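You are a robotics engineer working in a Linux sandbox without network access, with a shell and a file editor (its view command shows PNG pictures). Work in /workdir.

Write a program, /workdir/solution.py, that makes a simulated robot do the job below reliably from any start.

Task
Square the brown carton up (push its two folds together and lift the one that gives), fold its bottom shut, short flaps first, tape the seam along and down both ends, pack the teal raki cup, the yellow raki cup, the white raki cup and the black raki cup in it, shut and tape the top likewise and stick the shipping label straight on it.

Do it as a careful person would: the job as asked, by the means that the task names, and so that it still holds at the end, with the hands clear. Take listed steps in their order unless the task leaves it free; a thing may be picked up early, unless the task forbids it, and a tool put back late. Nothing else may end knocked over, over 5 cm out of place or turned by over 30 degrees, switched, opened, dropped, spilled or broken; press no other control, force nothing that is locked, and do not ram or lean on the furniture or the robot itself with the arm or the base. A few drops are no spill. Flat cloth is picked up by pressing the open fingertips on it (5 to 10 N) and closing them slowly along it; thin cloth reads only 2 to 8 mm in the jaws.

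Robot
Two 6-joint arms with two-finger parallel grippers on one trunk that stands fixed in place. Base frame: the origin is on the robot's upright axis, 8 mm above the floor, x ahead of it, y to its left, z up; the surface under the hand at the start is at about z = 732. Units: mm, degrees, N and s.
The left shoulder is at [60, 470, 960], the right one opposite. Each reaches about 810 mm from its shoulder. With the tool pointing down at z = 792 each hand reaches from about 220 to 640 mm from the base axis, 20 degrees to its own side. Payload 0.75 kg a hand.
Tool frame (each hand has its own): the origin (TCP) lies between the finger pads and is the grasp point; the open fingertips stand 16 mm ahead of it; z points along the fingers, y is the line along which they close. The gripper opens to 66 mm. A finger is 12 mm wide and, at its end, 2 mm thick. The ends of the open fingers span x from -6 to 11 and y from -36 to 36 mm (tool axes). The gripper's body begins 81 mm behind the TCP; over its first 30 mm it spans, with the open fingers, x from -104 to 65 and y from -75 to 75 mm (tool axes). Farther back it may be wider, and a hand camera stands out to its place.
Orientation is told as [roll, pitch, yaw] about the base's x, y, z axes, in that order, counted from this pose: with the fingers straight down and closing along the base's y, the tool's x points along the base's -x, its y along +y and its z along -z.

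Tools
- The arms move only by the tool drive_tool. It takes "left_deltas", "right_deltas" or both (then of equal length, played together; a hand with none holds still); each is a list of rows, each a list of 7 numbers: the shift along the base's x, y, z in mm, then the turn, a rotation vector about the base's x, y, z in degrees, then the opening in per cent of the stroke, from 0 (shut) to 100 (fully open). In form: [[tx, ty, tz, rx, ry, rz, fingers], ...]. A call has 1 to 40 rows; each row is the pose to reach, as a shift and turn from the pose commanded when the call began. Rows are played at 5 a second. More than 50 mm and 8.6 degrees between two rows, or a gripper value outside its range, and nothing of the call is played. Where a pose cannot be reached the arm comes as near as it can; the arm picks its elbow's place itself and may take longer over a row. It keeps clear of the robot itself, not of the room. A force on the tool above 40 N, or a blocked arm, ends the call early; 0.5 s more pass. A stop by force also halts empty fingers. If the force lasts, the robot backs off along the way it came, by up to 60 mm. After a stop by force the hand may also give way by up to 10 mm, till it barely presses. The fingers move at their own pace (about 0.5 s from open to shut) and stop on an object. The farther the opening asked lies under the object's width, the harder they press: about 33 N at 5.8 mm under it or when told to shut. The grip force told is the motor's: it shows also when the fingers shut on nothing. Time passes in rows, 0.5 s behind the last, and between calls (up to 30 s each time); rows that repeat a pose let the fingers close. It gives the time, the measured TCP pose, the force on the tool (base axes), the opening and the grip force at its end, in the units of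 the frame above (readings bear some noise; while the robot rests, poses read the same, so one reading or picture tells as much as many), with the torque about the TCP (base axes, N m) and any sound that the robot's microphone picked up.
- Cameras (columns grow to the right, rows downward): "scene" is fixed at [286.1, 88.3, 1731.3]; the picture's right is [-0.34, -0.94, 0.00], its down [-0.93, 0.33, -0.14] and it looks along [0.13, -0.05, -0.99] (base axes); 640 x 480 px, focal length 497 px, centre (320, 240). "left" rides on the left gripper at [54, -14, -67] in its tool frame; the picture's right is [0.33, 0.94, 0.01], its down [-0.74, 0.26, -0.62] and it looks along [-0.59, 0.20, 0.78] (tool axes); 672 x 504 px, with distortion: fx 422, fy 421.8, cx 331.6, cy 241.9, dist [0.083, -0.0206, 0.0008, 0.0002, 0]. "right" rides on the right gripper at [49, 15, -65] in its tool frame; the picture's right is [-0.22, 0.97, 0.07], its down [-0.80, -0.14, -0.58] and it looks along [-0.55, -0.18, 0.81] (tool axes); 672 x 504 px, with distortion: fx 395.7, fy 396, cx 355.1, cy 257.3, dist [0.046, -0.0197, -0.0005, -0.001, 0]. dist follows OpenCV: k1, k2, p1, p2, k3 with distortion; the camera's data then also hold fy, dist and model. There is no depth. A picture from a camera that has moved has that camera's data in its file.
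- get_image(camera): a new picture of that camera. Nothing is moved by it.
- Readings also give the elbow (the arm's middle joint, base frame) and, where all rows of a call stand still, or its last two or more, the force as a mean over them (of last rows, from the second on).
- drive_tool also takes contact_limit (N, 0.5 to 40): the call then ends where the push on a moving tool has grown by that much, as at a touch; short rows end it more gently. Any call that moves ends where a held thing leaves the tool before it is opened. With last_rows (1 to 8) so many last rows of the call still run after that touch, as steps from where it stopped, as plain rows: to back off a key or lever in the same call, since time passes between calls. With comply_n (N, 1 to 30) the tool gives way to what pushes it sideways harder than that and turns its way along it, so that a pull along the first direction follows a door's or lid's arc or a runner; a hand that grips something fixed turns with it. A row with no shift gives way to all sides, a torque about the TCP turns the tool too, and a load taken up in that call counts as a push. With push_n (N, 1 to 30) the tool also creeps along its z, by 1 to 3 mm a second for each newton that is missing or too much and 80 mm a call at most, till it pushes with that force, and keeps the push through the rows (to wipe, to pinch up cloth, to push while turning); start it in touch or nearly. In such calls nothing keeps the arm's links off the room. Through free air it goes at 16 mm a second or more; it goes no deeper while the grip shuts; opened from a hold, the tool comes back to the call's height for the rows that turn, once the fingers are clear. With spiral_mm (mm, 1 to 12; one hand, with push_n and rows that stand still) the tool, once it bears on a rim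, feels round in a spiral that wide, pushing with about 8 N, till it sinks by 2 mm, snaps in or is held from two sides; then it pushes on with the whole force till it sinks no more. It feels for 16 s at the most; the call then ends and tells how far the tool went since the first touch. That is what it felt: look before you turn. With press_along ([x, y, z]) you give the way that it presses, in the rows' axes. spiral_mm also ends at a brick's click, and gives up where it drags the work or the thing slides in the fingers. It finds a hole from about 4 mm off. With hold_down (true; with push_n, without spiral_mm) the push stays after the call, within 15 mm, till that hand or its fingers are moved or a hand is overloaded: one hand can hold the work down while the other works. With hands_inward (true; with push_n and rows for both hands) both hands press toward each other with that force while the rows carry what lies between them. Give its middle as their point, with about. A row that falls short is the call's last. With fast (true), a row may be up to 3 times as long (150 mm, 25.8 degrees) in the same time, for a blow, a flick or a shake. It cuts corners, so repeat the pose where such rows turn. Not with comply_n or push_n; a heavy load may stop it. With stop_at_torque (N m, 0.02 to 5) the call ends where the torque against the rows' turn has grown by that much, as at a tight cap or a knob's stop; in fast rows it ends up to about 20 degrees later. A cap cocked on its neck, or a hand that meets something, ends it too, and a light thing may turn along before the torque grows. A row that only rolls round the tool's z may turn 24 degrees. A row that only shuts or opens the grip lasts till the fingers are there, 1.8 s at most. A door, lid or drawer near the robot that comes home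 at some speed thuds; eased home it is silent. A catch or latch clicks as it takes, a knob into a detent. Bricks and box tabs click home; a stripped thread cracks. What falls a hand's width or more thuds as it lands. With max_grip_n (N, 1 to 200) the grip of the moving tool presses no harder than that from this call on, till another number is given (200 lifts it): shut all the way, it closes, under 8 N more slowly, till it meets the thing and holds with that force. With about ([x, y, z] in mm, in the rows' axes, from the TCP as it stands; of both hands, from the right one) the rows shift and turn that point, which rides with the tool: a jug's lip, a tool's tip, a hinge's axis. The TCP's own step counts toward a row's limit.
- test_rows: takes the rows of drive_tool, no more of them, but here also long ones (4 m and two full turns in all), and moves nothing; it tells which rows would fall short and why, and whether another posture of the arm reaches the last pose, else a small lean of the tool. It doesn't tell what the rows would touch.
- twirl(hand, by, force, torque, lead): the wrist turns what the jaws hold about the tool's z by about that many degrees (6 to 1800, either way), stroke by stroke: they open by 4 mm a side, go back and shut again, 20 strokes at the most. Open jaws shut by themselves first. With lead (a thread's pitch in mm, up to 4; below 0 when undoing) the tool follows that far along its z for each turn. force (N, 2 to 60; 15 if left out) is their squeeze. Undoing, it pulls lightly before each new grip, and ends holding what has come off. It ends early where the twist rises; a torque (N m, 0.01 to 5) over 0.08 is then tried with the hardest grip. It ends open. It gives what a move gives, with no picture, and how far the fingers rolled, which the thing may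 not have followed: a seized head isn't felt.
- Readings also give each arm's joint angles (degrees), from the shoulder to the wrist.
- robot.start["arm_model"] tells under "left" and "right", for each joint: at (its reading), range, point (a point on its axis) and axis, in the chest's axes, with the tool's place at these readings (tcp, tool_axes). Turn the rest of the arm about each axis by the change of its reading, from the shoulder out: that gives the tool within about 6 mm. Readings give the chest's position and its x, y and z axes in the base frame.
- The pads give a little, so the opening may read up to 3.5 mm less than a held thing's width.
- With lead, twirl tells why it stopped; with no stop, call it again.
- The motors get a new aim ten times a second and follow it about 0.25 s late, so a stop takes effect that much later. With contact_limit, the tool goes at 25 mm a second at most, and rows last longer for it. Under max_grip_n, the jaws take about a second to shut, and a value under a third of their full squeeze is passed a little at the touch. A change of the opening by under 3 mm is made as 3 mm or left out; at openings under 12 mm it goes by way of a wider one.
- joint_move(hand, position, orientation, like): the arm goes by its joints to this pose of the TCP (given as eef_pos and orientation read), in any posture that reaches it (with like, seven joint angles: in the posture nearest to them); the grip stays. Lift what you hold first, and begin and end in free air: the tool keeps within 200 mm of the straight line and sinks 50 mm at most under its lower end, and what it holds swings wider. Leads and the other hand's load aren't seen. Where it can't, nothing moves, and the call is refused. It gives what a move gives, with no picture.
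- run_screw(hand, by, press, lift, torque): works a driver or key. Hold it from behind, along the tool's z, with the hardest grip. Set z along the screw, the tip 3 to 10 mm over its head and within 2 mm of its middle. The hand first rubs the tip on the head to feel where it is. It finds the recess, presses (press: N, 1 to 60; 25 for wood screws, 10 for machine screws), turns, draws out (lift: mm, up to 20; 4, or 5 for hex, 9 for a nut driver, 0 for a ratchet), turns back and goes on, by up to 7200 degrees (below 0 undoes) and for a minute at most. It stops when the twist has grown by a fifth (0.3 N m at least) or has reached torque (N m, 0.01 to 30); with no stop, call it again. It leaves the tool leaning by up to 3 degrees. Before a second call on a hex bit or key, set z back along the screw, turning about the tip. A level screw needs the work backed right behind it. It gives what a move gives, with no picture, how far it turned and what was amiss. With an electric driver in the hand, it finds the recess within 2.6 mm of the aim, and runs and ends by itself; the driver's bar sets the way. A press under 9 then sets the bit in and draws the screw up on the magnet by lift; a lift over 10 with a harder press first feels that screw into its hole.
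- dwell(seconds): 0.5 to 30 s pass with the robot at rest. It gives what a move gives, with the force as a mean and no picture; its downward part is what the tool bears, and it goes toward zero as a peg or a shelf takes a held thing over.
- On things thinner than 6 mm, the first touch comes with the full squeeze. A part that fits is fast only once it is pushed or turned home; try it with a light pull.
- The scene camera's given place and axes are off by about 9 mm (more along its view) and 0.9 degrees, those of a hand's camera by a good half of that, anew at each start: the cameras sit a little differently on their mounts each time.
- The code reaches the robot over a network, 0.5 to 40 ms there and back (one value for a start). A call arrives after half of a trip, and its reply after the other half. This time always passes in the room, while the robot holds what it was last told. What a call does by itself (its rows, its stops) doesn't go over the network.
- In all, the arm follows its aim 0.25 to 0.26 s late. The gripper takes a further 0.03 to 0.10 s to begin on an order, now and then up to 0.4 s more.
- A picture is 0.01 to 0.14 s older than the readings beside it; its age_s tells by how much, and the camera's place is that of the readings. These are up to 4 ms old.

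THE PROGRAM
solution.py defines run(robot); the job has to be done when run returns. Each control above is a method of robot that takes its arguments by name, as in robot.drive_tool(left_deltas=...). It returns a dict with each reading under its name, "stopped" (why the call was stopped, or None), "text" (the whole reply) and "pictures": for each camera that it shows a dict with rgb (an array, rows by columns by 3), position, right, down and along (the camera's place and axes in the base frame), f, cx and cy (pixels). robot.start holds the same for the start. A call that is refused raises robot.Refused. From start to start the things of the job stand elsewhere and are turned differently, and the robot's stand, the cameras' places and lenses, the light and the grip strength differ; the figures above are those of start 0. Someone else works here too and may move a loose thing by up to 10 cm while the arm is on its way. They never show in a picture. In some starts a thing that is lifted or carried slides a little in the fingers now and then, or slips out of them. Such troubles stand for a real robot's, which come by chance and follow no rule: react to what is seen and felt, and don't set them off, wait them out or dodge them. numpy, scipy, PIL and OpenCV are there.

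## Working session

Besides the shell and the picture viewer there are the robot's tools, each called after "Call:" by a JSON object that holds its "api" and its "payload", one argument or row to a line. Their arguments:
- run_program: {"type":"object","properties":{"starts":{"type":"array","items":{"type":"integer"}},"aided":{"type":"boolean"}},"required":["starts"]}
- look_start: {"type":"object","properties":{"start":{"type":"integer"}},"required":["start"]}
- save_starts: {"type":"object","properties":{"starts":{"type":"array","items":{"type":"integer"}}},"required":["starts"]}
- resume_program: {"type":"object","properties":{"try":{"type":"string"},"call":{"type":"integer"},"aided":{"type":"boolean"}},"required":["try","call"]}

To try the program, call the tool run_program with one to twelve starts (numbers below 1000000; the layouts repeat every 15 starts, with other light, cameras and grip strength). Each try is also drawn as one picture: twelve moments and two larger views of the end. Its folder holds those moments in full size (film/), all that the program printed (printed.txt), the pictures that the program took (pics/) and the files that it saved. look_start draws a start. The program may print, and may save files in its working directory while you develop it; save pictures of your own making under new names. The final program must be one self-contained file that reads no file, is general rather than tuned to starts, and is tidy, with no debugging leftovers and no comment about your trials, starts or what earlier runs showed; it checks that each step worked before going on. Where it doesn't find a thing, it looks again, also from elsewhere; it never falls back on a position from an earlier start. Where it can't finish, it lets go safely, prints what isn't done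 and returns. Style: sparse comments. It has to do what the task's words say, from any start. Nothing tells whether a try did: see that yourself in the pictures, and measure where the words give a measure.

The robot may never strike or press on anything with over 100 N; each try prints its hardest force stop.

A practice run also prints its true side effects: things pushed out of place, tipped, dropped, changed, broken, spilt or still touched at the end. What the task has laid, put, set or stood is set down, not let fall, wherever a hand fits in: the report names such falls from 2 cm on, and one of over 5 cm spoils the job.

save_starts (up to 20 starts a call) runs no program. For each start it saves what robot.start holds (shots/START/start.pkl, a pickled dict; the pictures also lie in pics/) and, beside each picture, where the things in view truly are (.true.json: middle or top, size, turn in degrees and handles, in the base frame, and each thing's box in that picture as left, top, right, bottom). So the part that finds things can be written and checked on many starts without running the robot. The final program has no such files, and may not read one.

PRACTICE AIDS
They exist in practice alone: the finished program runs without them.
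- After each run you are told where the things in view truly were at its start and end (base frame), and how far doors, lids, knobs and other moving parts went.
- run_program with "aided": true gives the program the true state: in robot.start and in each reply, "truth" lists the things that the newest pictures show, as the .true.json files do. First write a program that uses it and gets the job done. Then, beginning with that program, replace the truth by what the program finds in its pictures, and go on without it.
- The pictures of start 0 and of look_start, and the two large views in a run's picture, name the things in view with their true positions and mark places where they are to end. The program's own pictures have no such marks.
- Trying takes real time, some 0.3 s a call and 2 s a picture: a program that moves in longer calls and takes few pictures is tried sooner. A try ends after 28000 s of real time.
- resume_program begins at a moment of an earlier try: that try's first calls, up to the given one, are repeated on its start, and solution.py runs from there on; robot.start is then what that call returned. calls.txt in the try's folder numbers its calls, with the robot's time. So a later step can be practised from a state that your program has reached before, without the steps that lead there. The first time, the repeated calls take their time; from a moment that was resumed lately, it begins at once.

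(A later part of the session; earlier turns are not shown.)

```bash
cd /workdir && cat src/10_geometry.py src/20_arm.py src/25_motion.py
```

```text
import itertools
from collections import namedtuple

import cv2
import numpy as np
from scipy import ndimage
from scipy.optimize import least_squares
from scipy.signal import fftconvolve
from scipy.sparse.csgraph import dijkstra
from scipy.spatial.transform import Rotation

X, Y, Z = np.eye(3)


class Failed(Exception):
    """A step of the job could not be done."""


# ---------------------------------------------------------------- geometry

def sin(degrees):
    return np.sin(np.radians(degrees))


def cos(degrees):
    return np.cos(np.radians(degrees))


def atan2(y, x):
    return np.degrees(np.arctan2(y, x))


def wrap(degrees, period=360):
    return (degrees + period / 2) % period - period / 2


def norm(v):
    return np.linalg.norm(v, axis=-1)


def unit(v):
    v = np.asarray(v, float)
    return v / np.maximum(norm(v), 1e-9)[..., None]


def vec(*values):
    return np.stack(np.broadcast_arrays(*values), -1).astype(float)


def grid(*axes):
    return vec(*np.meshgrid(*axes, indexing="ij"))


def shift(*v):
    v = np.asarray(v[0], float) if len(v) == 1 else vec(*v)
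    T = np.tile(np.eye(4), v.shape[:-1] + (1, 1))
    T[..., :3, 3] = v
    return T


def turn(axis, degrees):
    """A turn about coordinate axis 0, 1 or 2."""
    i, j = (axis + 1) % 3, (axis + 2) % 3
    T = np.tile(np.eye(4), np.shape(degrees) + (1, 1))
    T[..., i, i] = T[..., j, j] = cos(degrees)
    T[..., j, i] = sin(degrees)
    T[..., i, j] = -T[..., j, i]
    return T


def place(x, y, z, yaw):
    return shift(x, y, z) @ turn(2, yaw)


def inv(T):
    return np.linalg.inv(T)


def origin(T):
    return T[..., :3, 3].copy()


def along(T, directions):
    return np.asarray(directions, float) @ np.swapaxes(T[..., :3, :3], -1, -2)


def at(T, points):
    return along(T, points) + (origin(T) if np.ndim(points) == 1 else origin(T)[..., None, :])


def heading(T):
    return atan2(T[..., 1, 0], T[..., 0, 0])


def frame(point, z, x):
    """The pose at point with that z axis and its x axis as near to x as can be."""
    z = unit(z)
    x = unit(x - z * np.dot(x, z))
    T = shift(point)
    T[:3, :3] = np.c_[x, np.cross(z, x), z]
    return T


def difference(A, B):
    """The shift and the turn, in base axes, that take pose A to pose B."""
    turned = Rotation.from_matrix(B[:3, :3] @ A[:3, :3].T).as_rotvec(degrees=True)
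    return np.r_[origin(B) - origin(A), turned]


def nudged(T, delta):
    out = shift(origin(T) + delta[..., :3])
    out[..., :3, :3] = Rotation.from_rotvec(delta[..., 3:], degrees=True).as_matrix() @ T[..., :3, :3]
    return out


def distance(A, B):
    d = difference(A, B)
    return max(norm(d[:3]), 4 * norm(d[3:]))


def between(A, B, count):
    return nudged(A, np.linspace(0, 1, count + 1)[1:, None] * difference(A, B))


def box(pose, low, high):
    """A box as the pose of its middle and its half sizes."""
    return pose @ shift(np.add(low, high) / 2), np.subtract(high, low) / 2


def gap_to(boxes, points):
    gaps = np.full(points.shape[:-1], np.inf)
    for pose, half in boxes:
        beyond = np.abs(at(inv(pose), points)) - half
        gaps = np.minimum(gaps, norm(np.maximum(beyond, 0)) + np.minimum(beyond.max(-1), 0))
    return gaps


def hidden(boxes, points, eye):
    """Which of the points the boxes hide from the eye."""
    out = np.zeros(points.shape[:-1], bool)
    for pose, half in boxes:
        local = at(inv(pose), points)
        ray = at(inv(pose), eye) - local + 1e-9
        a, b = (-half - local) / ray, (half - local) / ray
        out |= np.minimum(a, b).max(-1).clip(0) < np.maximum(a, b).min(-1).clip(None, 1)
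    return out
# -------------------------------------------------------------------- arms

UPPER_ARM = vec(59.55, 0, 300)
FOREARM = 300.0
HAND = 199.8
STROKE = 66.0
TIP = vec(1.5, 0, 16)
LIMITS = np.array([[-175, 175], [-104, 70], [14, 178], [-175, 175], [-105, 126], [-175, 175]])
# The soft joints: degrees lost to friction, then per N m: more friction, own weight, load.
LAG = vec(0.26, 0.2, 0.25, 0.16, 0.15, 0.33)
RUB = vec(0.1, 0.078, 0.058, 0.1, 0.1, 0.1)
SAG = vec(0, 0.158, 0.155, 0.62, 0.3, 1.0)
GIVE = vec(1.1, 0.2, 0.22, 0.8, 0.45, 1.5)
# Shapes as balls (x, y, z, radius).
FINGER_SHAPE = np.array([[1.5, 2, 10, 6], [1.5, 4, -2, 9], [1.5, 7, -16, 13], [-10, 12, -38, 16], [13, 12, -38, 16]])
HAND_SHAPE = np.array([[x, y, -78, 18] for x in (-13, 15) for y in (-60, -30, 0, 30, 60)] + [
    [-50, 0, -125, 25], [-94, 0, -115, 32], [0, -15, -115, 35], [0, 15, -115, 35], [0, 0, -160, 40], [0, 0, -200, 45]])
FOREARM_SHAPE = np.array([[0, 0, z, 42] for z in range(0, 300, 50)])

Leg = namedtuple("Leg", "arm poses opening pushes")


def pointing(point, head, pitch, roll=0):
    """The hand with its fingertips at point; without roll, they stand side by side."""
    return shift(point) @ turn(2, head) @ turn(1, 90 + pitch) @ turn(2, roll) @ shift(-TIP)


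def camera_place(picture):
    return frame(picture["position"], picture["along"], np.array(picture["right"]))


class Arm:
    """One arm's kinematics. Joint angles are the motors', poses are the true ones."""

    def __init__(self, name, start):
        self.name = name
        self.sign = -1 if name == "left" else 1
        self.shoulder = np.add(start["chest position"], start["arm_model"][name]["point"][1])
        self.offsets = np.zeros(6)
        self.base_error = np.zeros(3)
        self.camera_error = np.zeros(6)
        self.white = vec(200, 200, 200)
        self.load = None
        self.held_shape = np.zeros((0, 4))
        self.read(start)
        self.mount = inv(self.told) @ camera_place(start["pictures"][name])
        self.opening = self.width
        self.halt()

    def read(self, reply):
        name = self.name
        self.told = shift(reply[name + "_eef_pos"])
        turned = Rotation.from_euler("xyz", reply[name + "_orientation"], degrees=True)
        self.told[:3, :3] = turned.as_matrix() @ np.diag([-1, 1, -1])
        angles = np.delete(reply[name + "_joint angles"], 2)
        self.q = self.solve(self.told, np.sign(angles[4])) if abs(angles[4]) > 3 else angles
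        self.width = reply[name + "_width"]
        self.force = np.array(reply[name + "_ft_force"])

    def halt(self):
        """The arm is now told to stay about where it is."""
        self.goal, self.sense, self.push = self.q, np.zeros(6), np.zeros(6)
        self.aim = self.command(self.q, self.sense, self.push)
        self.anchored = False

    def links(self, q):
        upper = shift(self.shoulder) @ turn(2, self.sign * q[..., 0]) @ turn(1, q[..., 1])
        fore = upper @ shift(UPPER_ARM) @ turn(1, q[..., 2])
        wrist = fore @ shift(0, 0, FOREARM) @ turn(2, self.sign * q[..., 3])
        tool = wrist @ turn(1, q[..., 4]) @ turn(2, self.sign * q[..., 5]) @ shift(0, 0, HAND)
        return upper, fore, wrist, tool

    def solve(self, T, bent):
        """The ideal arm's joint angles for a pose, with the wrist bent one way (1) or the other (-1)."""
        w = at(T, [0, 0, -HAND]) - self.shoulder
        a, b = norm(UPPER_ARM), FOREARM
        d = np.clip(norm(w), 50, a + b - 1e-3)
        waist, lean = atan2(w[..., 1], w[..., 0]), atan2(norm(w[..., :2]), w[..., 2])
        upper = lean - np.degrees(np.arccos((a * a + d * d - b * b) / (2 * a * d))) - atan2(*UPPER_ARM[::2])
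        fore = lean + np.degrees(np.arccos((b * b + d * d - a * a) / (2 * b * d)))
        M = turn(1, -fore) @ turn(2, -waist) @ T
        roll, twist = atan2(bent * M[..., 1, 2], bent * M[..., 0, 2]), atan2(bent * M[..., 2, 1], -bent * M[..., 2, 0])
        bend = bent * atan2(norm(M[..., :2, 2]), M[..., 2, 2])
        return vec(self.sign * waist, upper, fore - upper, self.sign * roll, bend, self.sign * twist)

    def fk(self, q):
        return shift(self.base_error) @ self.links(q + self.offsets)[3]

    def camera(self, q, mount):
        return self.fk(q) @ nudged(mount, self.camera_error)

    def ik(self, T, bent=None):
        bent = bent or np.sign(self.goal[4] + self.offsets[4])
        return self.solve(shift(-self.base_error) @ T, bent) - self.offsets

    @staticmethod
    def margin(q):
        """Degrees left to the nearest joint stop, to the stretched elbow or to the straight wrist."""
        return np.minimum(np.minimum(q - LIMITS[:, 0], LIMITS[:, 1] - q).min(-1), np.abs(q[..., 4]) - 5)

    def shape(self, q, opening):
        """The middles and radii of balls that make up the forearm, the hand and what it holds."""
        _, fore, _, tool = self.links(q + self.offsets)
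        finger = FINGER_SHAPE + [0, opening / 2, 0, 0]
        hand = np.vstack([finger, finger * [1, -1, 1, 1], [54, 14 * self.sign, -75, 20], HAND_SHAPE, self.held_shape])
        middles = np.concatenate([at(tool, hand[:, :3]), at(fore, FOREARM_SHAPE[:, :3])], -2)
        return middles + self.base_error, np.r_[hand[:, 3], FOREARM_SHAPE[:, 3]]

    def command(self, q, sense, push):
        """The pose to ask for so that the joints come to q and the tool exerts push (N, N mm)."""
        upper, fore, wrist, tool = self.links(q)
        s = self.sign
        axes = np.array([s * Z, upper[:3, 1], upper[:3, 1], s * fore[:3, 2], wrist[:3, 1], s * tool[:3, 2]])
        pivots = np.array([origin(T) for T in (upper, upper, fore, wrist, wrist, wrist)])

        def torque(point, force, last=5):
            return (np.cross(point - pivots, force) * axes).sum(1) * (np.arange(6) <= last) / 1000

        weight = (torque(at(upper, [21, 0, 228]), -7.8 * Z, 1) + torque(at(fore, [0, 0, 187]), -7.2 * Z, 2)
                  + torque(at(tool, [-10, 0, -95]), -7.8 * Z))
        load = torque(origin(tool), push[:3]) + axes @ push[3:] / 1000
        if self.load:
            load += torque(at(tool, self.load[1]), self.load[0] * Z)
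        return self.links(q - SAG * weight + GIVE * load + (LAG + RUB * np.abs(load - weight)) * sense)[3]

    def to(self, poses, opening=None, push=(0, 0, 0)):
        """A leg for Motion.move through the poses, with the fingers the way round that they are now."""
        poses = np.reshape(poses, (-1, 4, 4))
        if poses[0, :3, 0] @ self.target[:3, 0] < 0:
            poses = poses @ turn(2, 180)
        pushes = np.zeros((len(poses), 6))
        pushes[:, :np.shape(push)[-1]] = push
        return Leg(self, poses, self.opening if opening is None else opening, pushes)

    @property
    def pose(self):
        return self.fk(self.q)

    @property
    def target(self):
        return self.fk(self.goal)
# ------------------------------------------------------------------ motion

def shape_gap(a, b):
    return (norm(a[0][..., :, None, :] - b[0][..., None, :, :]) - a[1][:, None] - b[1]).min((-1, -2))


def route(start, end, detours, weights, clearance, wanted):
    """The shortest way by some of the detours that keeps the wanted clearance, but near its ends."""
    nodes = np.vstack([start, end, detours])
    first, last = clearance(nodes[:2]) - 2

    def free(q):
        near_ends = np.minimum(first + 0.1 * norm((q - start) * weights), last + 0.1 * norm((q - end) * weights))
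        return clearance(q) >= np.minimum(wanted, near_ends)

    nodes = nodes[free(nodes) | (np.arange(len(nodes)) < 2)]
    lengths = norm((nodes[:, None] - nodes) * weights) + 10
    checked = set()
    for _ in range(1500):
        before = dijkstra(lengths, indices=1, return_predecessors=True)[1]
        if before[0] < 0:
            break
        way = [0]
        while way[-1] != 1:
            way.append(before[way[-1]])
        for a, b in set(zip(way, way[1:])) - checked:
            if not free(np.linspace(nodes[a], nodes[b], int(lengths[a, b] / 12) + 3)[1:-1]).all():
                lengths[a, b] = lengths[b, a] = 0
                break
            checked.add((a, b))
        else:
            return nodes[way]
    return None


class Motion:
    """Moves the arms through a room that is known as named lists of boxes."""

    def __init__(self, robot):
        self.robot = robot
        self.left, self.right = self.arms = [Arm(name, robot.start) for name in ("left", "right")]
        self.room = {"trunk": [box(np.eye(4), [-400, -650, 780], [200, 650, 840]),
                               box(np.eye(4), [-400, -650, 600], [110, 650, 780])]}
        self.heard = ""
        self.random = np.random.default_rng(0)

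    def take(self, reply):
        self.heard += " ".join(line for line in reply["text"].split("\n") if line.startswith("heard"))
        for arm in self.arms:
            arm.read(reply)
        return reply

    def other(self, arm):
        return self.right if arm is self.left else self.left

    def obstacles(self, ignore=()):
        return [b for name, boxes in self.room.items() if name not in ignore for b in boxes]

    def clearance(self, arm, q, opening, ignore=()):
        shape, other = arm.shape(q, opening), self.other(arm)
        gap = (gap_to(self.obstacles(ignore), shape[0]) - shape[1]).min(-1)
        return gap if "arm" in ignore else np.minimum(gap, shape_gap(shape, other.shape(other.goal, other.opening)))

    def rate(self, arm, poses, opening, ignore=(), rolls=(0, 180)):
        """How easily the hand passes through the poses (below 0: not), and its joint angles at the first."""
        poses = np.reshape(poses, (-1, 4, 4))
        dense = np.concatenate([poses[:1]] + [between(A, B, int(distance(A, B) / 15) + 1)
                                              for A, B in zip(poses, poses[1:])])
        rated = []
        for roll, bent in itertools.product(rolls, (1, -1)):
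            q = arm.ik(dense @ turn(2, roll), bent)
            ease = min(arm.margin(q).min(), 45 - np.abs(np.diff(q, axis=0)).max(initial=0), 15)
            if ease > 0:
                ease = min(ease, self.clearance(arm, q, opening, ignore).min())
            rated.append((ease - roll / 60 - 0.01 * np.abs(q[0] - arm.goal).max(), ease, q[0]))
        return max(rated, key=lambda r: r[0])[1:]

    def choose(self, arm, options, opening, ignore=(), rolls=(0, 180)):
        """Of {key: poses}, the easiest one's key and first joint angles; earlier ones and near ones go first."""
        rated = []
        for rank, (key, poses) in enumerate(options.items()):
            ease, q = self.rate(arm, poses, opening, ignore, rolls)
            if ease > 0:
                rated.append((ease - 4 * rank / len(options) - 0.01 * np.abs(q - arm.goal).max(), key, q))
        if not rated:
            raise Failed(f"the {arm.name} hand has no room to work")
        return max(rated, key=lambda r: r[0])[1:]

    def play(self, paths, **options):
        """Plays rows of (joint angles, opening, push) on one arm or on both."""
        self.heard = ""
        state = {arm: (arm.aim, arm.goal, arm.sense, arm.opening, arm.push) for arm in paths}
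        rows = []
        for k in range(max(len(path) for path in paths.values())):
            before, state = state, {}
            for arm, path in paths.items():
                q, opening, push = path[min(k, len(path) - 1)]
                sense = np.clip(before[arm][2] + (q - before[arm][1]) / 0.08, -1, 1)
                state[arm] = (arm.command(q, sense, push), q, sense, opening, push)
            parts = int(max(distance(before[arm][0], state[arm][0]) for arm in paths) / 33) + 1
            aims = {arm: between(before[arm][0], state[arm][0], parts) for arm in paths}
            rows += [{arm: (aims[arm][i],) + state[arm][1:] for arm in paths} for i in range(parts)]
        for first in range(0, len(rows), 40):
            batch = rows[first:first + 40]
            deltas = {arm.name + "_deltas": [
                np.r_[difference(arm.aim, row[arm][0]), np.clip(row[arm][3] / STROKE * 100, 0, 100)].tolist()
                for row in batch] for arm in paths}
            reply = self.take(self.robot.drive_tool(**deltas, **options))
            for arm in paths:
                arm.aim, arm.goal, arm.sense, arm.opening, arm.push = batch[-1][arm]
            short = [arm for arm in paths if arm.name + " hand out of reach" in reply["text"]]
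            for arm in short:
                arm.anchored = False
            if reply["stopped"] or any(distance(arm.pose, arm.target) > 20 for arm in short):
                for arm in paths:
                    arm.halt()
                raise Failed(reply["stopped"] or "a hand fell short")

    def move(self, *legs, step=25, **options):
        """Moves the hands along their legs together, by up to step mm a row."""
        paths = {leg.arm: [] for leg in legs}
        here = {leg.arm: leg.arm.target for leg in legs}
        for k in range(len(legs[0].poses)):
            count = int(max(distance(here[leg.arm], leg.poses[k]) for leg in legs) / step) + 1
            for arm, poses, opening, pushes in legs:
                angles = arm.ik(between(here[arm], poses[k], count))
                if arm.margin(angles).min() < min(-2, arm.margin(arm.goal) - 1):
                    raise Failed(f"the {arm.name} hand cannot reach {origin(poses[k]).round()}")
                paths[arm] += [(q, opening, pushes[k]) for q in angles]
                here[arm] = poses[k]
        self.play(paths, **options)

    def grip(self, arms, opening, **options):
        self.play({arm: [(arm.goal, opening, arm.push)] * 3 for arm in arms}, **options)

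    def way(self, arm, end, opening, ignore):
        """Joint angles that lead clear of everything from where the arm is to end."""
        detours = [arm.ik(shift(0, 0, up) @ arm.fk(q) @ shift(0, 0, -back), np.sign(q[4]))
                   for q in (arm.goal, end) for up in (0, 40, 100, 180) for back in (0, 40, 100)]
        mixed = arm.goal + (end - arm.goal) * self.random.uniform(0, 1, (150, 6))
        mixed += self.random.normal([-5, -15, -5, 0, 0, 0], [15, 15, 15, 15, 20, 15], mixed.shape)
        detours = np.vstack([detours, mixed])
        for wanted in (30, 15, 5):
            found = route(arm.goal, end, detours[arm.margin(detours) > 2], vec(9, 9, 7, 3, 4, 2),
                          lambda q: self.clearance(arm, q, max(opening, arm.width), ignore), wanted)
            if found is not None:
                return found
        raise Failed(f"the {arm.name} hand finds no free way")

    def go(self, arm, end, opening=None, ignore=(), step=7):
        """Takes the arm to these joint angles by a free way."""
        opening = arm.opening if opening is None else opening
        nodes = self.way(arm, end, opening, ignore)
        angles = []
        for a, b in zip(nodes, nodes[1:]):
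            share = np.linspace(0, 1, int(np.abs(b - a).max() / step) + 2)[1:]
            q = a + share[:, None] * (b - a)
            if a[4] * b[4] < 0:
                # A straight wrist cannot tell roll from twist, so both rest while it passes through.
                q = np.linspace(a, b, 2 * len(q) + 1)[1:]
                moving = np.cumsum(np.r_[np.abs(q[:-1, 4]) > 10, True])
                q[:, 3::2] = a[3::2] + np.outer(moving / moving[-1], (b - a)[3::2])
                q = q[np.abs(q[:, 4]) > 2]
            angles += list(q)
        self.play({arm: [(q, opening, np.zeros(6)) for q in angles]})
        if not arm.anchored or np.abs(arm.q - end).max() > 8:
            self.anchor(arm)

    def reach(self, arm, options, opening, touching=(), rolls=(0, 180), step=7):
        """Goes to where a list of poses begins, or the easiest of {key: poses}, ready to follow it."""
        key, q = self.choose(arm, options if isinstance(options, dict) else {0: options}, opening, touching, rolls)
        self.go(arm, q, opening, step=step)
        return key

    def anchor(self, arm):
        """Rows count from the commanded pose, so make that a known one."""
        aim = arm.command(arm.goal, arm.sense, arm.push)
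        angles = Rotation.from_matrix(aim[:3, :3] @ np.diag([-1, 1, -1])).as_euler("xyz", degrees=True)
        try:
            self.take(self.robot.joint_move(hand=arm.name, position=origin(aim).tolist(),
                                            orientation=angles.tolist(), like=np.insert(arm.goal, 2, 0).tolist()))
            arm.aim, arm.anchored = aim, True
        except self.robot.Refused:
            arm.aim = arm.command(arm.q, arm.sense, arm.push)
        if np.abs(arm.q - arm.goal).max() > 20:
            arm.halt()
            raise Failed(f"the {arm.name} arm did not get to its place")

    def face(self, arm, target, offset, opening=STROKE):
        """Turns the hand's camera on the target from about that offset."""
        stray = np.vstack([np.zeros(3), self.random.normal(0, 25, (20, 3)), self.random.normal(0, 70, (60, 3))])
        cameras = np.array([frame(target + eye, -eye, vec(0.3, 0.2, 1)) for eye in offset + stray])
        poses = cameras[:, None] @ turn(2, np.arange(0, 360, 20)) @ turn(0, -10) @ inv(arm.mount)
        q = np.array([arm.ik(poses, bent) for bent in (1, -1)])
        cost = (norm((q - arm.goal) * [1, 1, 1, 0.5, 0.5, 0.4]) * 0.3 + norm(stray)[:, None])[arm.margin(q) > 6]
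        q = q[arm.margin(q) > 6]
        free = self.clearance(arm, q, opening) > 20
        if not free.any():
            raise Failed(f"the {arm.name} hand cannot look at {np.round(target)}")
        self.go(arm, q[free][cost[free].argmin()], opening)

    def settle(self, arm):
        for _ in range(4):
            before = arm.told
            self.take(self.robot.dwell(seconds=0.5))
            if distance(before, arm.told) < 0.6:
                return

    def picture(self, arm):
        self.settle(arm)
        return View(self.robot.get_image(camera=arm.name)["pictures"][arm.name], arm, self.other(arm))

    def look(self, arm, target, offset, opening=STROKE):
        self.face(arm, target, offset, opening)
        return self.picture(arm)
```

```bash
cd /workdir && cat src/30_camera.py src/35_calibration.py src/40_carton.py src/45_vision.py src/50_things.py
```

```text
# ----------------------------------------------------------------- cameras

FINGER = np.linspace([[-6, -1, 17.5], [9, -1, 17.5], [9, 3.5, 17.5], [-6, 3.5, 17.5]],
                     [[-33, -1, -55], [36, -1, -55], [36, 33, -55], [-33, 33, -55]], 8).reshape(-1, 3)


class View:
    """A hand camera's picture with its lens and its pose (x right, y down, z along)."""

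    def __init__(self, picture, arm, other):
        self.rgb = picture["rgb"]
        self.focal = vec(picture["f"], picture.get("fy", picture["f"]))
        self.centre = vec(picture["cx"], picture["cy"])
        self.lens = np.array(picture.get("dist", np.zeros(5)), float)
        self.arm, self.q, self.width = arm, arm.q, arm.width
        self.mount = inv(arm.links(arm.q)[3]) @ camera_place(picture)
        self.other_shape = other.shape(other.q, other.width)
        self.develop()

    def develop(self):
        """Works out the pose, the colours relative to white and where the robot is not in the way."""
        self.pose = self.arm.camera(self.q, self.mount)
        self.tones = np.float32(self.rgb / self.arm.white)
        self.clear = np.ones(self.rgb.shape[:2], np.uint8)
        for side in (1, -1):
            finger = at(self.arm.fk(self.q), (FINGER + Y * self.width / 2) * [1, side, 1])
            cv2.fillConvexPoly(self.clear, cv2.convexHull(np.int32(self.project(finger))), 0)
        for middle, radius in zip(*self.other_shape):
            local = at(inv(self.pose), middle)
            if local[2] > 1.5 * radius:
                rim = at(frame(local, local, X), ring(0, 0, 0, 1.2 * radius))
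                cv2.fillConvexPoly(self.clear, cv2.convexHull(np.int32(self.pixels(rim))), 0)

    def pixels(self, local):
        depth = np.maximum(local[..., 2], 1e-3)
        x, y = np.clip(local[..., 0] / depth, -9, 9), np.clip(local[..., 1] / depth, -9, 9)
        k1, k2, p1, p2, _ = self.lens
        r2 = np.minimum(x * x + y * y, 2)
        k = 1 + k1 * r2 + k2 * r2 * r2
        bent = np.stack([x * k + 2 * p1 * x * y + p2 * (r2 + 2 * x * x),
                         y * k + 2 * p2 * x * y + p1 * (r2 + 2 * y * y)], -1)
        return bent * self.focal + self.centre

    def project(self, points):
        return self.pixels(at(inv(self.pose), points))

    def bearings(self, pixels):
        K = np.array([[self.focal[0], 0, self.centre[0]], [0, self.focal[1], self.centre[1]], [0, 0, 1]])
        flat = cv2.undistortPoints(np.array(pixels, float).reshape(-1, 1, 2), K, self.lens).reshape(-1, 2)
        return unit(np.c_[flat, np.ones(len(flat))])

    def sample(self, points, image):
        """An image's values at a grid of points in the room."""
        where = self.project(points).astype(np.float32)
        return cv2.remap(image, where[..., 0], where[..., 1], cv2.INTER_LINEAR)
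# ------------------------------------------------------------- calibration

REST = vec(-10, -35, 125, 0, 70, 0)
# Postures with widely differing joint angles from which the hand cameras see the table and the leaflet.
SURVEY = {
    "left": [[-17, 26, 120, 93, 88, -29], [36, 26, 94, 128, -28, -90], [35, 36, 55, -18, 79, -70],
             [-37, -45, 162, -74, -56, -123], [29, 28, 63, -161, -41, -73], [23, -3, 143, -62, -31, 101],
             [48, 0, 132, -78, 28, 24], [41, 56, 26, -30, 80, 78], [71, 33, 95, -58, 98, 21]],
    "right": [[35, 10, 132, 118, 55, -70], [68, 55, 44, 150, -31, -90], [60, 45, 55, 134, -60, 101],
              [54, 44, 56, 102, -36, 91], [43, 42, 47, 39, 41, 105], [51, 49, 50, -17, 32, 75],
              [76, 36, 84, -69, 74, 28], [41, 23, 124, -14, -61, 140], [13, 20, 68, -119, -79, -131]]}
# Usual errors of an arm's joints, base and camera.
ARM_DOUBT = vec(1, 0.6, 0.6, 3, 1.5, 2.5, 5, 3, 1.5, 5, 3, 5, 0.4, 0.4, 0.4)


def features(view):
    grey = cv2.cvtColor(view.rgb, cv2.COLOR_RGB2GRAY)
    finder = cv2.SIFT_create(1200, 4, 0.025, 10, 1.4, enable_precise_upscale=True)
    dark = ndimage.binary_dilation(ndimage.binary_opening(grey < 80, iterations=4), iterations=4)
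    points, looks = finder.detectAndCompute(grey, np.uint8(~dark))
    small = [i for i, p in enumerate(points) if p.size < 12]
    if len(small) < 10:
        return None
    return view.bearings([points[i].pt for i in small]), np.sqrt(looks[small] / looks[small].sum(1, keepdims=True))


def ray_miss(a, b, baseline):
    """The angle by which two rays fail to meet, in about pixels."""
    normal_a, normal_b = np.cross(baseline, a), np.cross(baseline, b)
    return 400 * (normal_a * b).sum(-1) / np.hypot(norm(normal_a), norm(normal_b))


def match(views):
    """Rays that show the same spot: two arrays of view numbers, two of directions in their cameras."""
    found = [features(view) for view in views]
    pairs = []
    for i, j in itertools.combinations([k for k, f in enumerate(found) if f], 2):
        (rays_a, looks_a), (rays_b, looks_b) = found[i], found[j]
        unlike = 1 - looks_a @ looks_b.T
        partner, nearest = unlike.argmin(1), np.partition(unlike, 1, axis=1)
        keep = (nearest[:, 0] < 0.7 * nearest[:, 1]) & (unlike.argmin(0)[partner] == np.arange(len(partner)))
        a, b = rays_a[keep], rays_b[partner[keep]]
        A, B = views[i].pose, views[j].pose
        keep = np.abs(ray_miss(along(A, a), along(B, b), origin(B) - origin(A))) < 60
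        if keep.sum() >= 12:
            a, b = a[keep], b[keep]
            agree = cv2.findEssentialMat(a[:, :2] / a[:, 2:], b[:, :2] / b[:, 2:], np.eye(3), cv2.RANSAC, 0.99, 0.003)[1]
            if agree is not None and agree.sum() >= 12:
                agree = agree.ravel() > 0
                pairs.append((np.full(agree.sum(), i), np.full(agree.sum(), j), a[agree], b[agree]))
    if len(pairs) < 30:
        raise Failed("the cameras show too little to find the arms' errors")
    return [np.concatenate(part) for part in zip(*pairs)]


def calibrate(arms, views):
    """Sets the arms' errors so that all views agree, and each camera's white. Returns the spots seen."""
    i, j, a, b = match(views)
    angles, mounts = np.array([view.q for view in views]), np.array([view.mount for view in views])

    def rays(scaled):
        cameras = np.zeros_like(mounts)
        for arm, errors in zip(arms, scaled.reshape(2, -1) * ARM_DOUBT):
            arm.offsets, arm.base_error, arm.camera_error = np.split(errors, [6, 9])
            own = [view.arm is arm for view in views]
            cameras[own] = arm.camera(angles[own], mounts[own])
        return along(cameras[i], a[:, None])[:, 0], along(cameras[j], b[:, None])[:, 0], origin(cameras)

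    def misses(scaled):
        ra, rb, eyes = rays(scaled)
        return ray_miss(ra, rb, eyes[j] - eyes[i])

    scaled = np.zeros(2 * len(ARM_DOUBT))
    for spread in (20, 5, 1.5, 0.5):
        scaled = least_squares(lambda s: np.r_[np.arcsinh(misses(s) / spread).clip(-3, 3) * 0.4, s], scaled,
                               loss="soft_l1", max_nfev=12).x
    met = np.abs(misses(scaled)) < 0.7
    if met.mean() < 0.5:
        raise Failed("the cameras' views do not agree")
    for arm in arms:
        colours = np.vstack([view.rgb[::8, ::8].reshape(-1, 3) for view in views if view.arm is arm])
        arm.white = np.median(colours[colours.min(1) >= np.percentile(colours.min(1), 55)], 0)
    for view in views:
        view.develop()
    ra, rb, eyes = rays(scaled)
    normal = np.cross(ra, rb)
    depth = (np.cross(eyes[j] - eyes[i], rb) * normal).sum(1) / (normal ** 2).sum(1)
    return (eyes[i] + ra * depth[:, None])[met & (norm(normal) > 0.25) & (depth > 0)]
# ------------------------------------------------------------------ carton

LENGTH, WIDTH, CARD, FLAP = 190.0, 140.0, 3.5, 70.8
SHUT_HEIGHT, OPEN_HEIGHT = 47.5, 116.4
FRONT, RIGHT, BACK, LEFT = SIDES = range(4)
CREASES = (45.7, 41.7, 45.7, 41.7)


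class Carton:
    """Its frame lies in the middle: x toward the right wall, y toward the back wall, z toward the mouth.

    The mouth is the end that is worked on. The folds are its four flaps' angles; the other end is open or sealed.
    """

    def __init__(self, pose, shear, folds=(0, 0, 0, 0), sealed=False):
        self.pose, self.shear, self.folds, self.sealed = pose, shear, np.array(folds, float), sealed

    @staticmethod
    def lying(base, shear):
        """The carton with the middle of its front wall on base and the mouth toward that frame's -y."""
        return Carton(base @ shift(WIDTH / 2 * cos(shear), 0, CARD + WIDTH / 2 * sin(shear)) @ turn(0, 90), shear)

    @property
    def base(self):
        return self.wall(FRONT) @ turn(0, 180) @ shift(0, 0, -CARD / 2)

    def but(self, **changes):
        return Carton(**{**vars(self), **changes})

    def wall(self, side):
        """The frame in the middle of a wall's card: z outward, y toward the mouth."""
        if side % 2:
            middle = place(LENGTH / 2, 0, 0, self.shear)
        else:
            middle = shift(-WIDTH / 2 * vec(cos(self.shear), sin(self.shear), 0))
        return self.pose @ turn(2, side // 2 * 180) @ middle @ turn(0, 90) @ shift(0, 0, CARD / 2)

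    def flap(self, side, fold=None, end=1):
        """The frame in the middle of a flap's crease: z outward, y toward its free edge."""
        fold = self.folds[..., side] if fold is None else fold
        return self.wall(side) @ turn(2, 90 - 90 * end) @ shift(0, CREASES[side], 0) @ turn(0, -fold)

    def panels(self):
        boxes = []
        for side in SIDES:
            half = vec((WIDTH if side % 2 else LENGTH) / 2, CREASES[side], CARD / 2)
            boxes.append((self.wall(side), half))
            for hinge in (self.flap(side), self.flap(side, 90 * self.sealed, -1)):
                boxes.append((hinge @ shift(0, FLAP / 2, 0), vec(half[0] - 2.9, FLAP / 2, CARD / 2)))
        return boxes
# ------------------------------------------------------------------ vision

CORNERS = grid([-1, 1], [-1, 1], [-1, 1]).reshape(-1, 3)


def corners(boxes):
    return [at(pose, CORNERS * half) for pose, half in boxes]


def ring(x, y, z, radius):
    angles = np.arange(0, 361, 10)
    return vec(x + radius * cos(angles), y + radius * sin(angles), z)


def stroke(*points):
    return np.vstack([np.linspace(a, b, int(norm(np.subtract(b, a)) / 4) + 2) for a, b in zip(points, points[1:])])


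def rectangle(x0, y0, x1, y1, z):
    return stroke((x0, y0, z), (x1, y0, z), (x1, y1, z), (x0, y1, z), (x0, y0, z))


def edges(outline):
    """The middles and directions of the short pieces that make up a list of lines."""
    a, b = np.vstack([line[:-1] for line in outline]), np.vstack([line[1:] for line in outline])
    long = norm(b - a) > 0.1
    return (a + b)[long] / 2, unit(b - a)[long]


def climb(score, start, spread, rounds=16, count=50):
    """The values near start that score best; score rates many rows of values at once."""
    random = np.random.default_rng(0)
    best, scatter = np.zeros(len(start)), np.eye(len(start))
    for _ in range(rounds):
        tries = random.multivariate_normal(best, scatter, count)
        good = tries[np.argsort(score(start + tries * spread))[-count // 5:]]
        scatter = 0.5 * scatter + 0.5 * (good - best).T @ (good - best) / len(good)
        best = good.mean(0)
    return start + best * spread


def edge_map(views, points):
    """Edges that the views agree on in a level grid of points, as complex numbers of twice their angle."""
    total, count = 0, 0.7
    for view in views:
        seen = ndimage.binary_erosion(view.sample(points, view.clear) > 0, iterations=2)
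        picture = view.sample(points, cv2.GaussianBlur(np.sqrt(view.tones), (0, 0), 1))
        slope = (cv2.Sobel(picture, -1, 0, 1) + 1j * cv2.Sobel(picture, -1, 1, 0)) ** 2
        slope = slope.mean(-1)
        total, count = total + seen * slope / (np.abs(slope) + 0.04), count + seen
    return total / count


def search(views, outline, points, yaws):
    """How well the outline fits at each of a level grid of points, and at which of the yaws."""
    found = edge_map(views, points)
    cell = points[1, 0, 0] - points[0, 0, 0]
    middles, directions = edges(outline)
    reach = int(norm(middles[:, :2]).max() / cell) + 3
    fits = []
    for yaw in yaws:
        where, d = np.round(at(turn(2, yaw), middles) / cell).astype(int) + reach, along(turn(2, yaw), directions)
        stamp = np.zeros((2 * reach + 1,) * 2, complex)
        np.add.at(stamp, (where[:, 0], where[:, 1]), (d[:, 1] + 1j * d[:, 0]) ** 2 / len(d))
        fits.append(ndimage.gaussian_filter(fftconvolve(found, stamp[::-1, ::-1], "same").real, 0.6))
    return np.max(fits, 0), np.asarray(yaws)[np.argmax(fits, 0)]


def best_place(views, outline, points, yaws):
    fit, yaw = search(views, outline, points, yaws)
    k = np.unravel_index(fit.argmax(), fit.shape)
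    return place(*points[k], yaw[k]), fit[k]


def contrast(views, outline, poses):
    """How sharply the pictures change across a level outline at each of the poses."""
    middles, directions = edges(outline)
    sides = [at(poses, middles + side * np.cross(directions, Z)) for side in (-0.8, 0.8)]
    total = 0
    for view in views:
        inner, outer = [np.sqrt(view.sample(side, view.tones)) for side in sides]
        total += (np.tanh(3 * norm(inner - outer)) * view.sample(sides[0], view.clear)).mean(-1)
    return total / len(views)


def cover(views, weights, solids):
    """The sum of each view's weights under the outline of convex solids, for many tries of them at once."""
    total = np.zeros(len(solids[0]))
    for view, weight in zip(views, weights):
        scale = len(weight) / len(view.rgb)
        drawn = [np.int32(((view.project(solid) + 0.5) * scale - 0.5) * 16) for solid in solids]
        for k in range(len(total)):
            mask = np.zeros(weight.shape, np.uint8)
            for solid in drawn:
                cv2.fillConvexPoly(mask, cv2.convexHull(solid[k]), 1, shift=4)
            total[k] += cv2.mean(weight, mask)[0] * cv2.countNonZero(mask) / scale ** 2
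    return total
# ------------------------------------------------------------------ things

LEAFLET_SLOPE = 54.0
FLAT = 2.0
SLOTS = [stroke((x, end * 50, 12), (x, end * 110, 12)) for x in (42, 48) for end in (-1, 1)]

CUP_HEIGHT, CUP_RADIUS = 50.0, 24.0
CUP_BOXES = [([-21, -21, 0], [21, 21, 52])]
CUP_OUTLINE = [ring(0, 0, CUP_HEIGHT - 1, 21.7), ring(0, 0, CUP_HEIGHT - 1, 18)]

# The gun's x runs along its handle, its y toward the side of the roll.
GUN_LIES = 29.0
ROLLER = vec(234, -33, 0)
GUN_OUTLINE = [ring(130, 26, 24.5, 54), ring(130, 26, 24.5, 38), ring(234, -33, 25, 12), rectangle(-61, -11, 66, 11, 12)]

GUN_BOXES = [([-61, -12, -16], [70, 12, 16]), ([66, -28, -29], [184, 80, 29]), ([180, -45, -29], [246, 10, 29])]

LABEL_LIES = 75.0
LABEL_OUTLINE = [rectangle(-57, -38, 57, 38, 0)]
FEEDER_BOXES = [([-35, -60, -75], [86, 60, 1]), ([-57, -38, -3], [57, 38, 1])]


def level(z, middle=(450, 80), half=(270, 600), cell=2.0):
    return grid(*[m + np.arange(-h, h + 1, cell) for m, h in zip(middle, half)], [z])[:, :, 0]


def find_leaflet(spots):
    """The frame in the middle of the leaflet's foot, its x pointing away from the robot."""
    spots = spots[(spots[:, 2] > 790) & (spots[:, 0] > 560)]
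    yaws = np.arange(-40, 40, 0.5)
    feet = at(turn(2, -yaws), spots)
    feet[..., 0] -= (feet[..., 2] - 700) * cos(LEAFLET_SLOPE) / sin(LEAFLET_SLOPE)
    on = np.abs(feet[..., 0] - np.median(feet[..., 0], 1)[:, None]) < 3
    k = on.sum(1).argmax()
    x, y, _ = feet[k, on[k]].T
    return turn(2, yaws[k]) @ shift(x.mean(), np.percentile(y, [1, 99]).mean(), 700)


def bare_table(views, points):
    """Where most views show the table's own colour."""
    votes = -0.3
    for view in views:
        r, g, b = np.moveaxis(cv2.blur(view.tones, (3, 3)), 2, 0)
        grey = (r < 1.27 * b) & (b < 1.25 * r) & (g > 0.42)
        steep = unit(origin(view.pose) - points)[..., 2] ** 2
        votes += steep * view.sample(points, np.float32(1.5 * grey - 0.5) * view.clear)
    return votes > 0


def brownness(view, backdrop):
    """1 where the picture shows card, -1 where it does not, 0 where that cannot be told."""
    r, g, b = np.moveaxis(cv2.blur(view.tones, (3, 3)), 2, 0)
    weight = np.clip((r - 1.27 * b) / 0.08, -1, 1)
    pixels = grid(np.arange(2, len(r), 4), np.arange(2, len(r.T), 4))[..., ::-1]
    far = at(view.pose, 3000 * view.bearings(pixels)).reshape(pixels.shape[:2] + (3,))
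    doubtful = cv2.resize(np.uint8(hidden(backdrop, far, origin(view.pose))), r.shape[::-1]) > 0
    doubtful |= (r > 1.6 * g) | (g > 2.1 * b)
    return np.where(doubtful, np.minimum(weight, 0), weight) * view.clear


def fit_carton(views, backdrop, guesses, spread, wander=0):
    """The carton that best covers the brown in the views, and how well it does (up to 1).

    The spread is that of x, y, z, heading, shear and the folds. With wander it is also sought that far off.
    """
    weights = [brownness(view, backdrop) for view in views]
    small = [cv2.resize(weight, None, fx=0.25, fy=0.25, interpolation=cv2.INTER_AREA) for weight in weights]
    spread = np.r_[spread, np.full(9 - len(spread), spread[-1])]

    def varied(carton, values):
        pose = shift(origin(carton.pose) + values[..., :3]) @ turn(2, values[..., 3]) @ shift(-origin(carton.pose))
        return carton.but(pose=pose @ carton.pose, shear=carton.shear + values[..., 4],
                          folds=carton.folds + values[..., 5:])

    def covered(carton, values, maps):
        return cover(views, maps, corners(varied(carton, values).panels()))

    def improved(carton, maps, share, rounds):
        def score(values):
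            return covered(carton, values, maps) - 40 * ((values / np.maximum(spread, 1)) ** 2).sum(1)
        return varied(carton, climb(score, np.zeros(9), spread * share, rounds))

    if wander:
        steps = np.arange(-wander, wander + 1, 30)
        tries = grid(steps, steps, [0], np.arange(-90, 90, 22.5), *[[0]] * 5).reshape(-1, 9)
        guesses = [varied(guess, tries[covered(guess, tries, small).argmax()]) for guess in guesses]
    guesses = [improved(guess, small, 1, 10) for guess in guesses]
    still = np.zeros((1, 9))
    carton = improved(max(guesses, key=lambda guess: covered(guess, still, small)), weights, 0.25, 12)
    around = corners([(pose[None], half + 12) for pose, half in carton.panels()])
    brown, known = [np.maximum(w, 0) for w in weights], [np.abs(w) for w in weights]
    inside = covered(carton, still, brown)[0]
    return carton, inside / (cover(views, brown, around)[0] + covered(carton, still, known)[0] - inside + 500)


def find_flat_carton(views, backdrop, z, z_spread):
    guess = Carton.lying(place(430, 210, z, -90), FLAT)
    carton, fit = fit_carton(views, backdrop, [guess], (12, 12, z_spread, 8, 0, 0), 240)
    middle = carton.pose @ turn(0, -90)
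    bases = middle @ turn(2, vec(0, 180)) @ turn(0, 90) @ inv(Carton.lying(np.eye(4), FLAT).pose)
    return bases[contrast(views, SLOTS, bases).argmax()], fit


def sharpened(views, outline, pose, spread=(1.5, 1.5, 0, 1.5)):
    values = climb(lambda v: contrast(views, outline, pose @ place(*v.T)), np.zeros(4), vec(*spread), 10)
    return pose @ place(*values)


def colour_at(views, points):
    seen = np.vstack([view.sample(points[None], view.tones)[view.sample(points[None], view.clear) > 0]
                      for view in views])
    return np.median(seen, 0) + 0.01 if len(seen) else np.full(3, np.nan)


def find_gun(views, points):
    pose, fit = best_place(views, GUN_OUTLINE, points + (GUN_LIES + 22) * Z, np.arange(-180, 180, 2.0))
    return sharpened(views, GUN_OUTLINE, pose @ shift(0, 0, -22), (1.5, 1.5, 0, 0.7)), fit


def find_label(views, points):
    pose, fit = best_place(views, LABEL_OUTLINE, points, np.arange(-90, 90, 3.0))
    return sharpened(views, LABEL_OUTLINE, pose), fit


def cup_name(colour):
    r, g, b = colour
    if g > 1.35 * r + 0.03:
        return "teal"
    if r > 1.7 * b + 0.08:
        return "yellow"
    return "white" if g > 0.45 else "black"


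def find_cup(views, points, name, taken):
    """The foot of the upright cup of that colour, outside the boxes that are taken, and how well it shows."""
    fit, _ = search(views, CUP_OUTLINE, points + (CUP_HEIGHT - 1) * Z, [0])
    fit[gap_to(taken, points + 25 * Z) < 10] = 0
    peaks = np.argwhere((fit == ndimage.maximum_filter(fit, 21)) & (fit > 0.15))
    for k in sorted(map(tuple, peaks), key=lambda k: -fit[k])[:6]:
        foot = sharpened(views, CUP_OUTLINE, shift(points[k]), (1, 1, 0, 0))
        if cup_name(colour_at(views, at(foot, ring(0, 0, CUP_HEIGHT, 19.8)))) == name:
            return foot, fit[k]
    return None, 0
```

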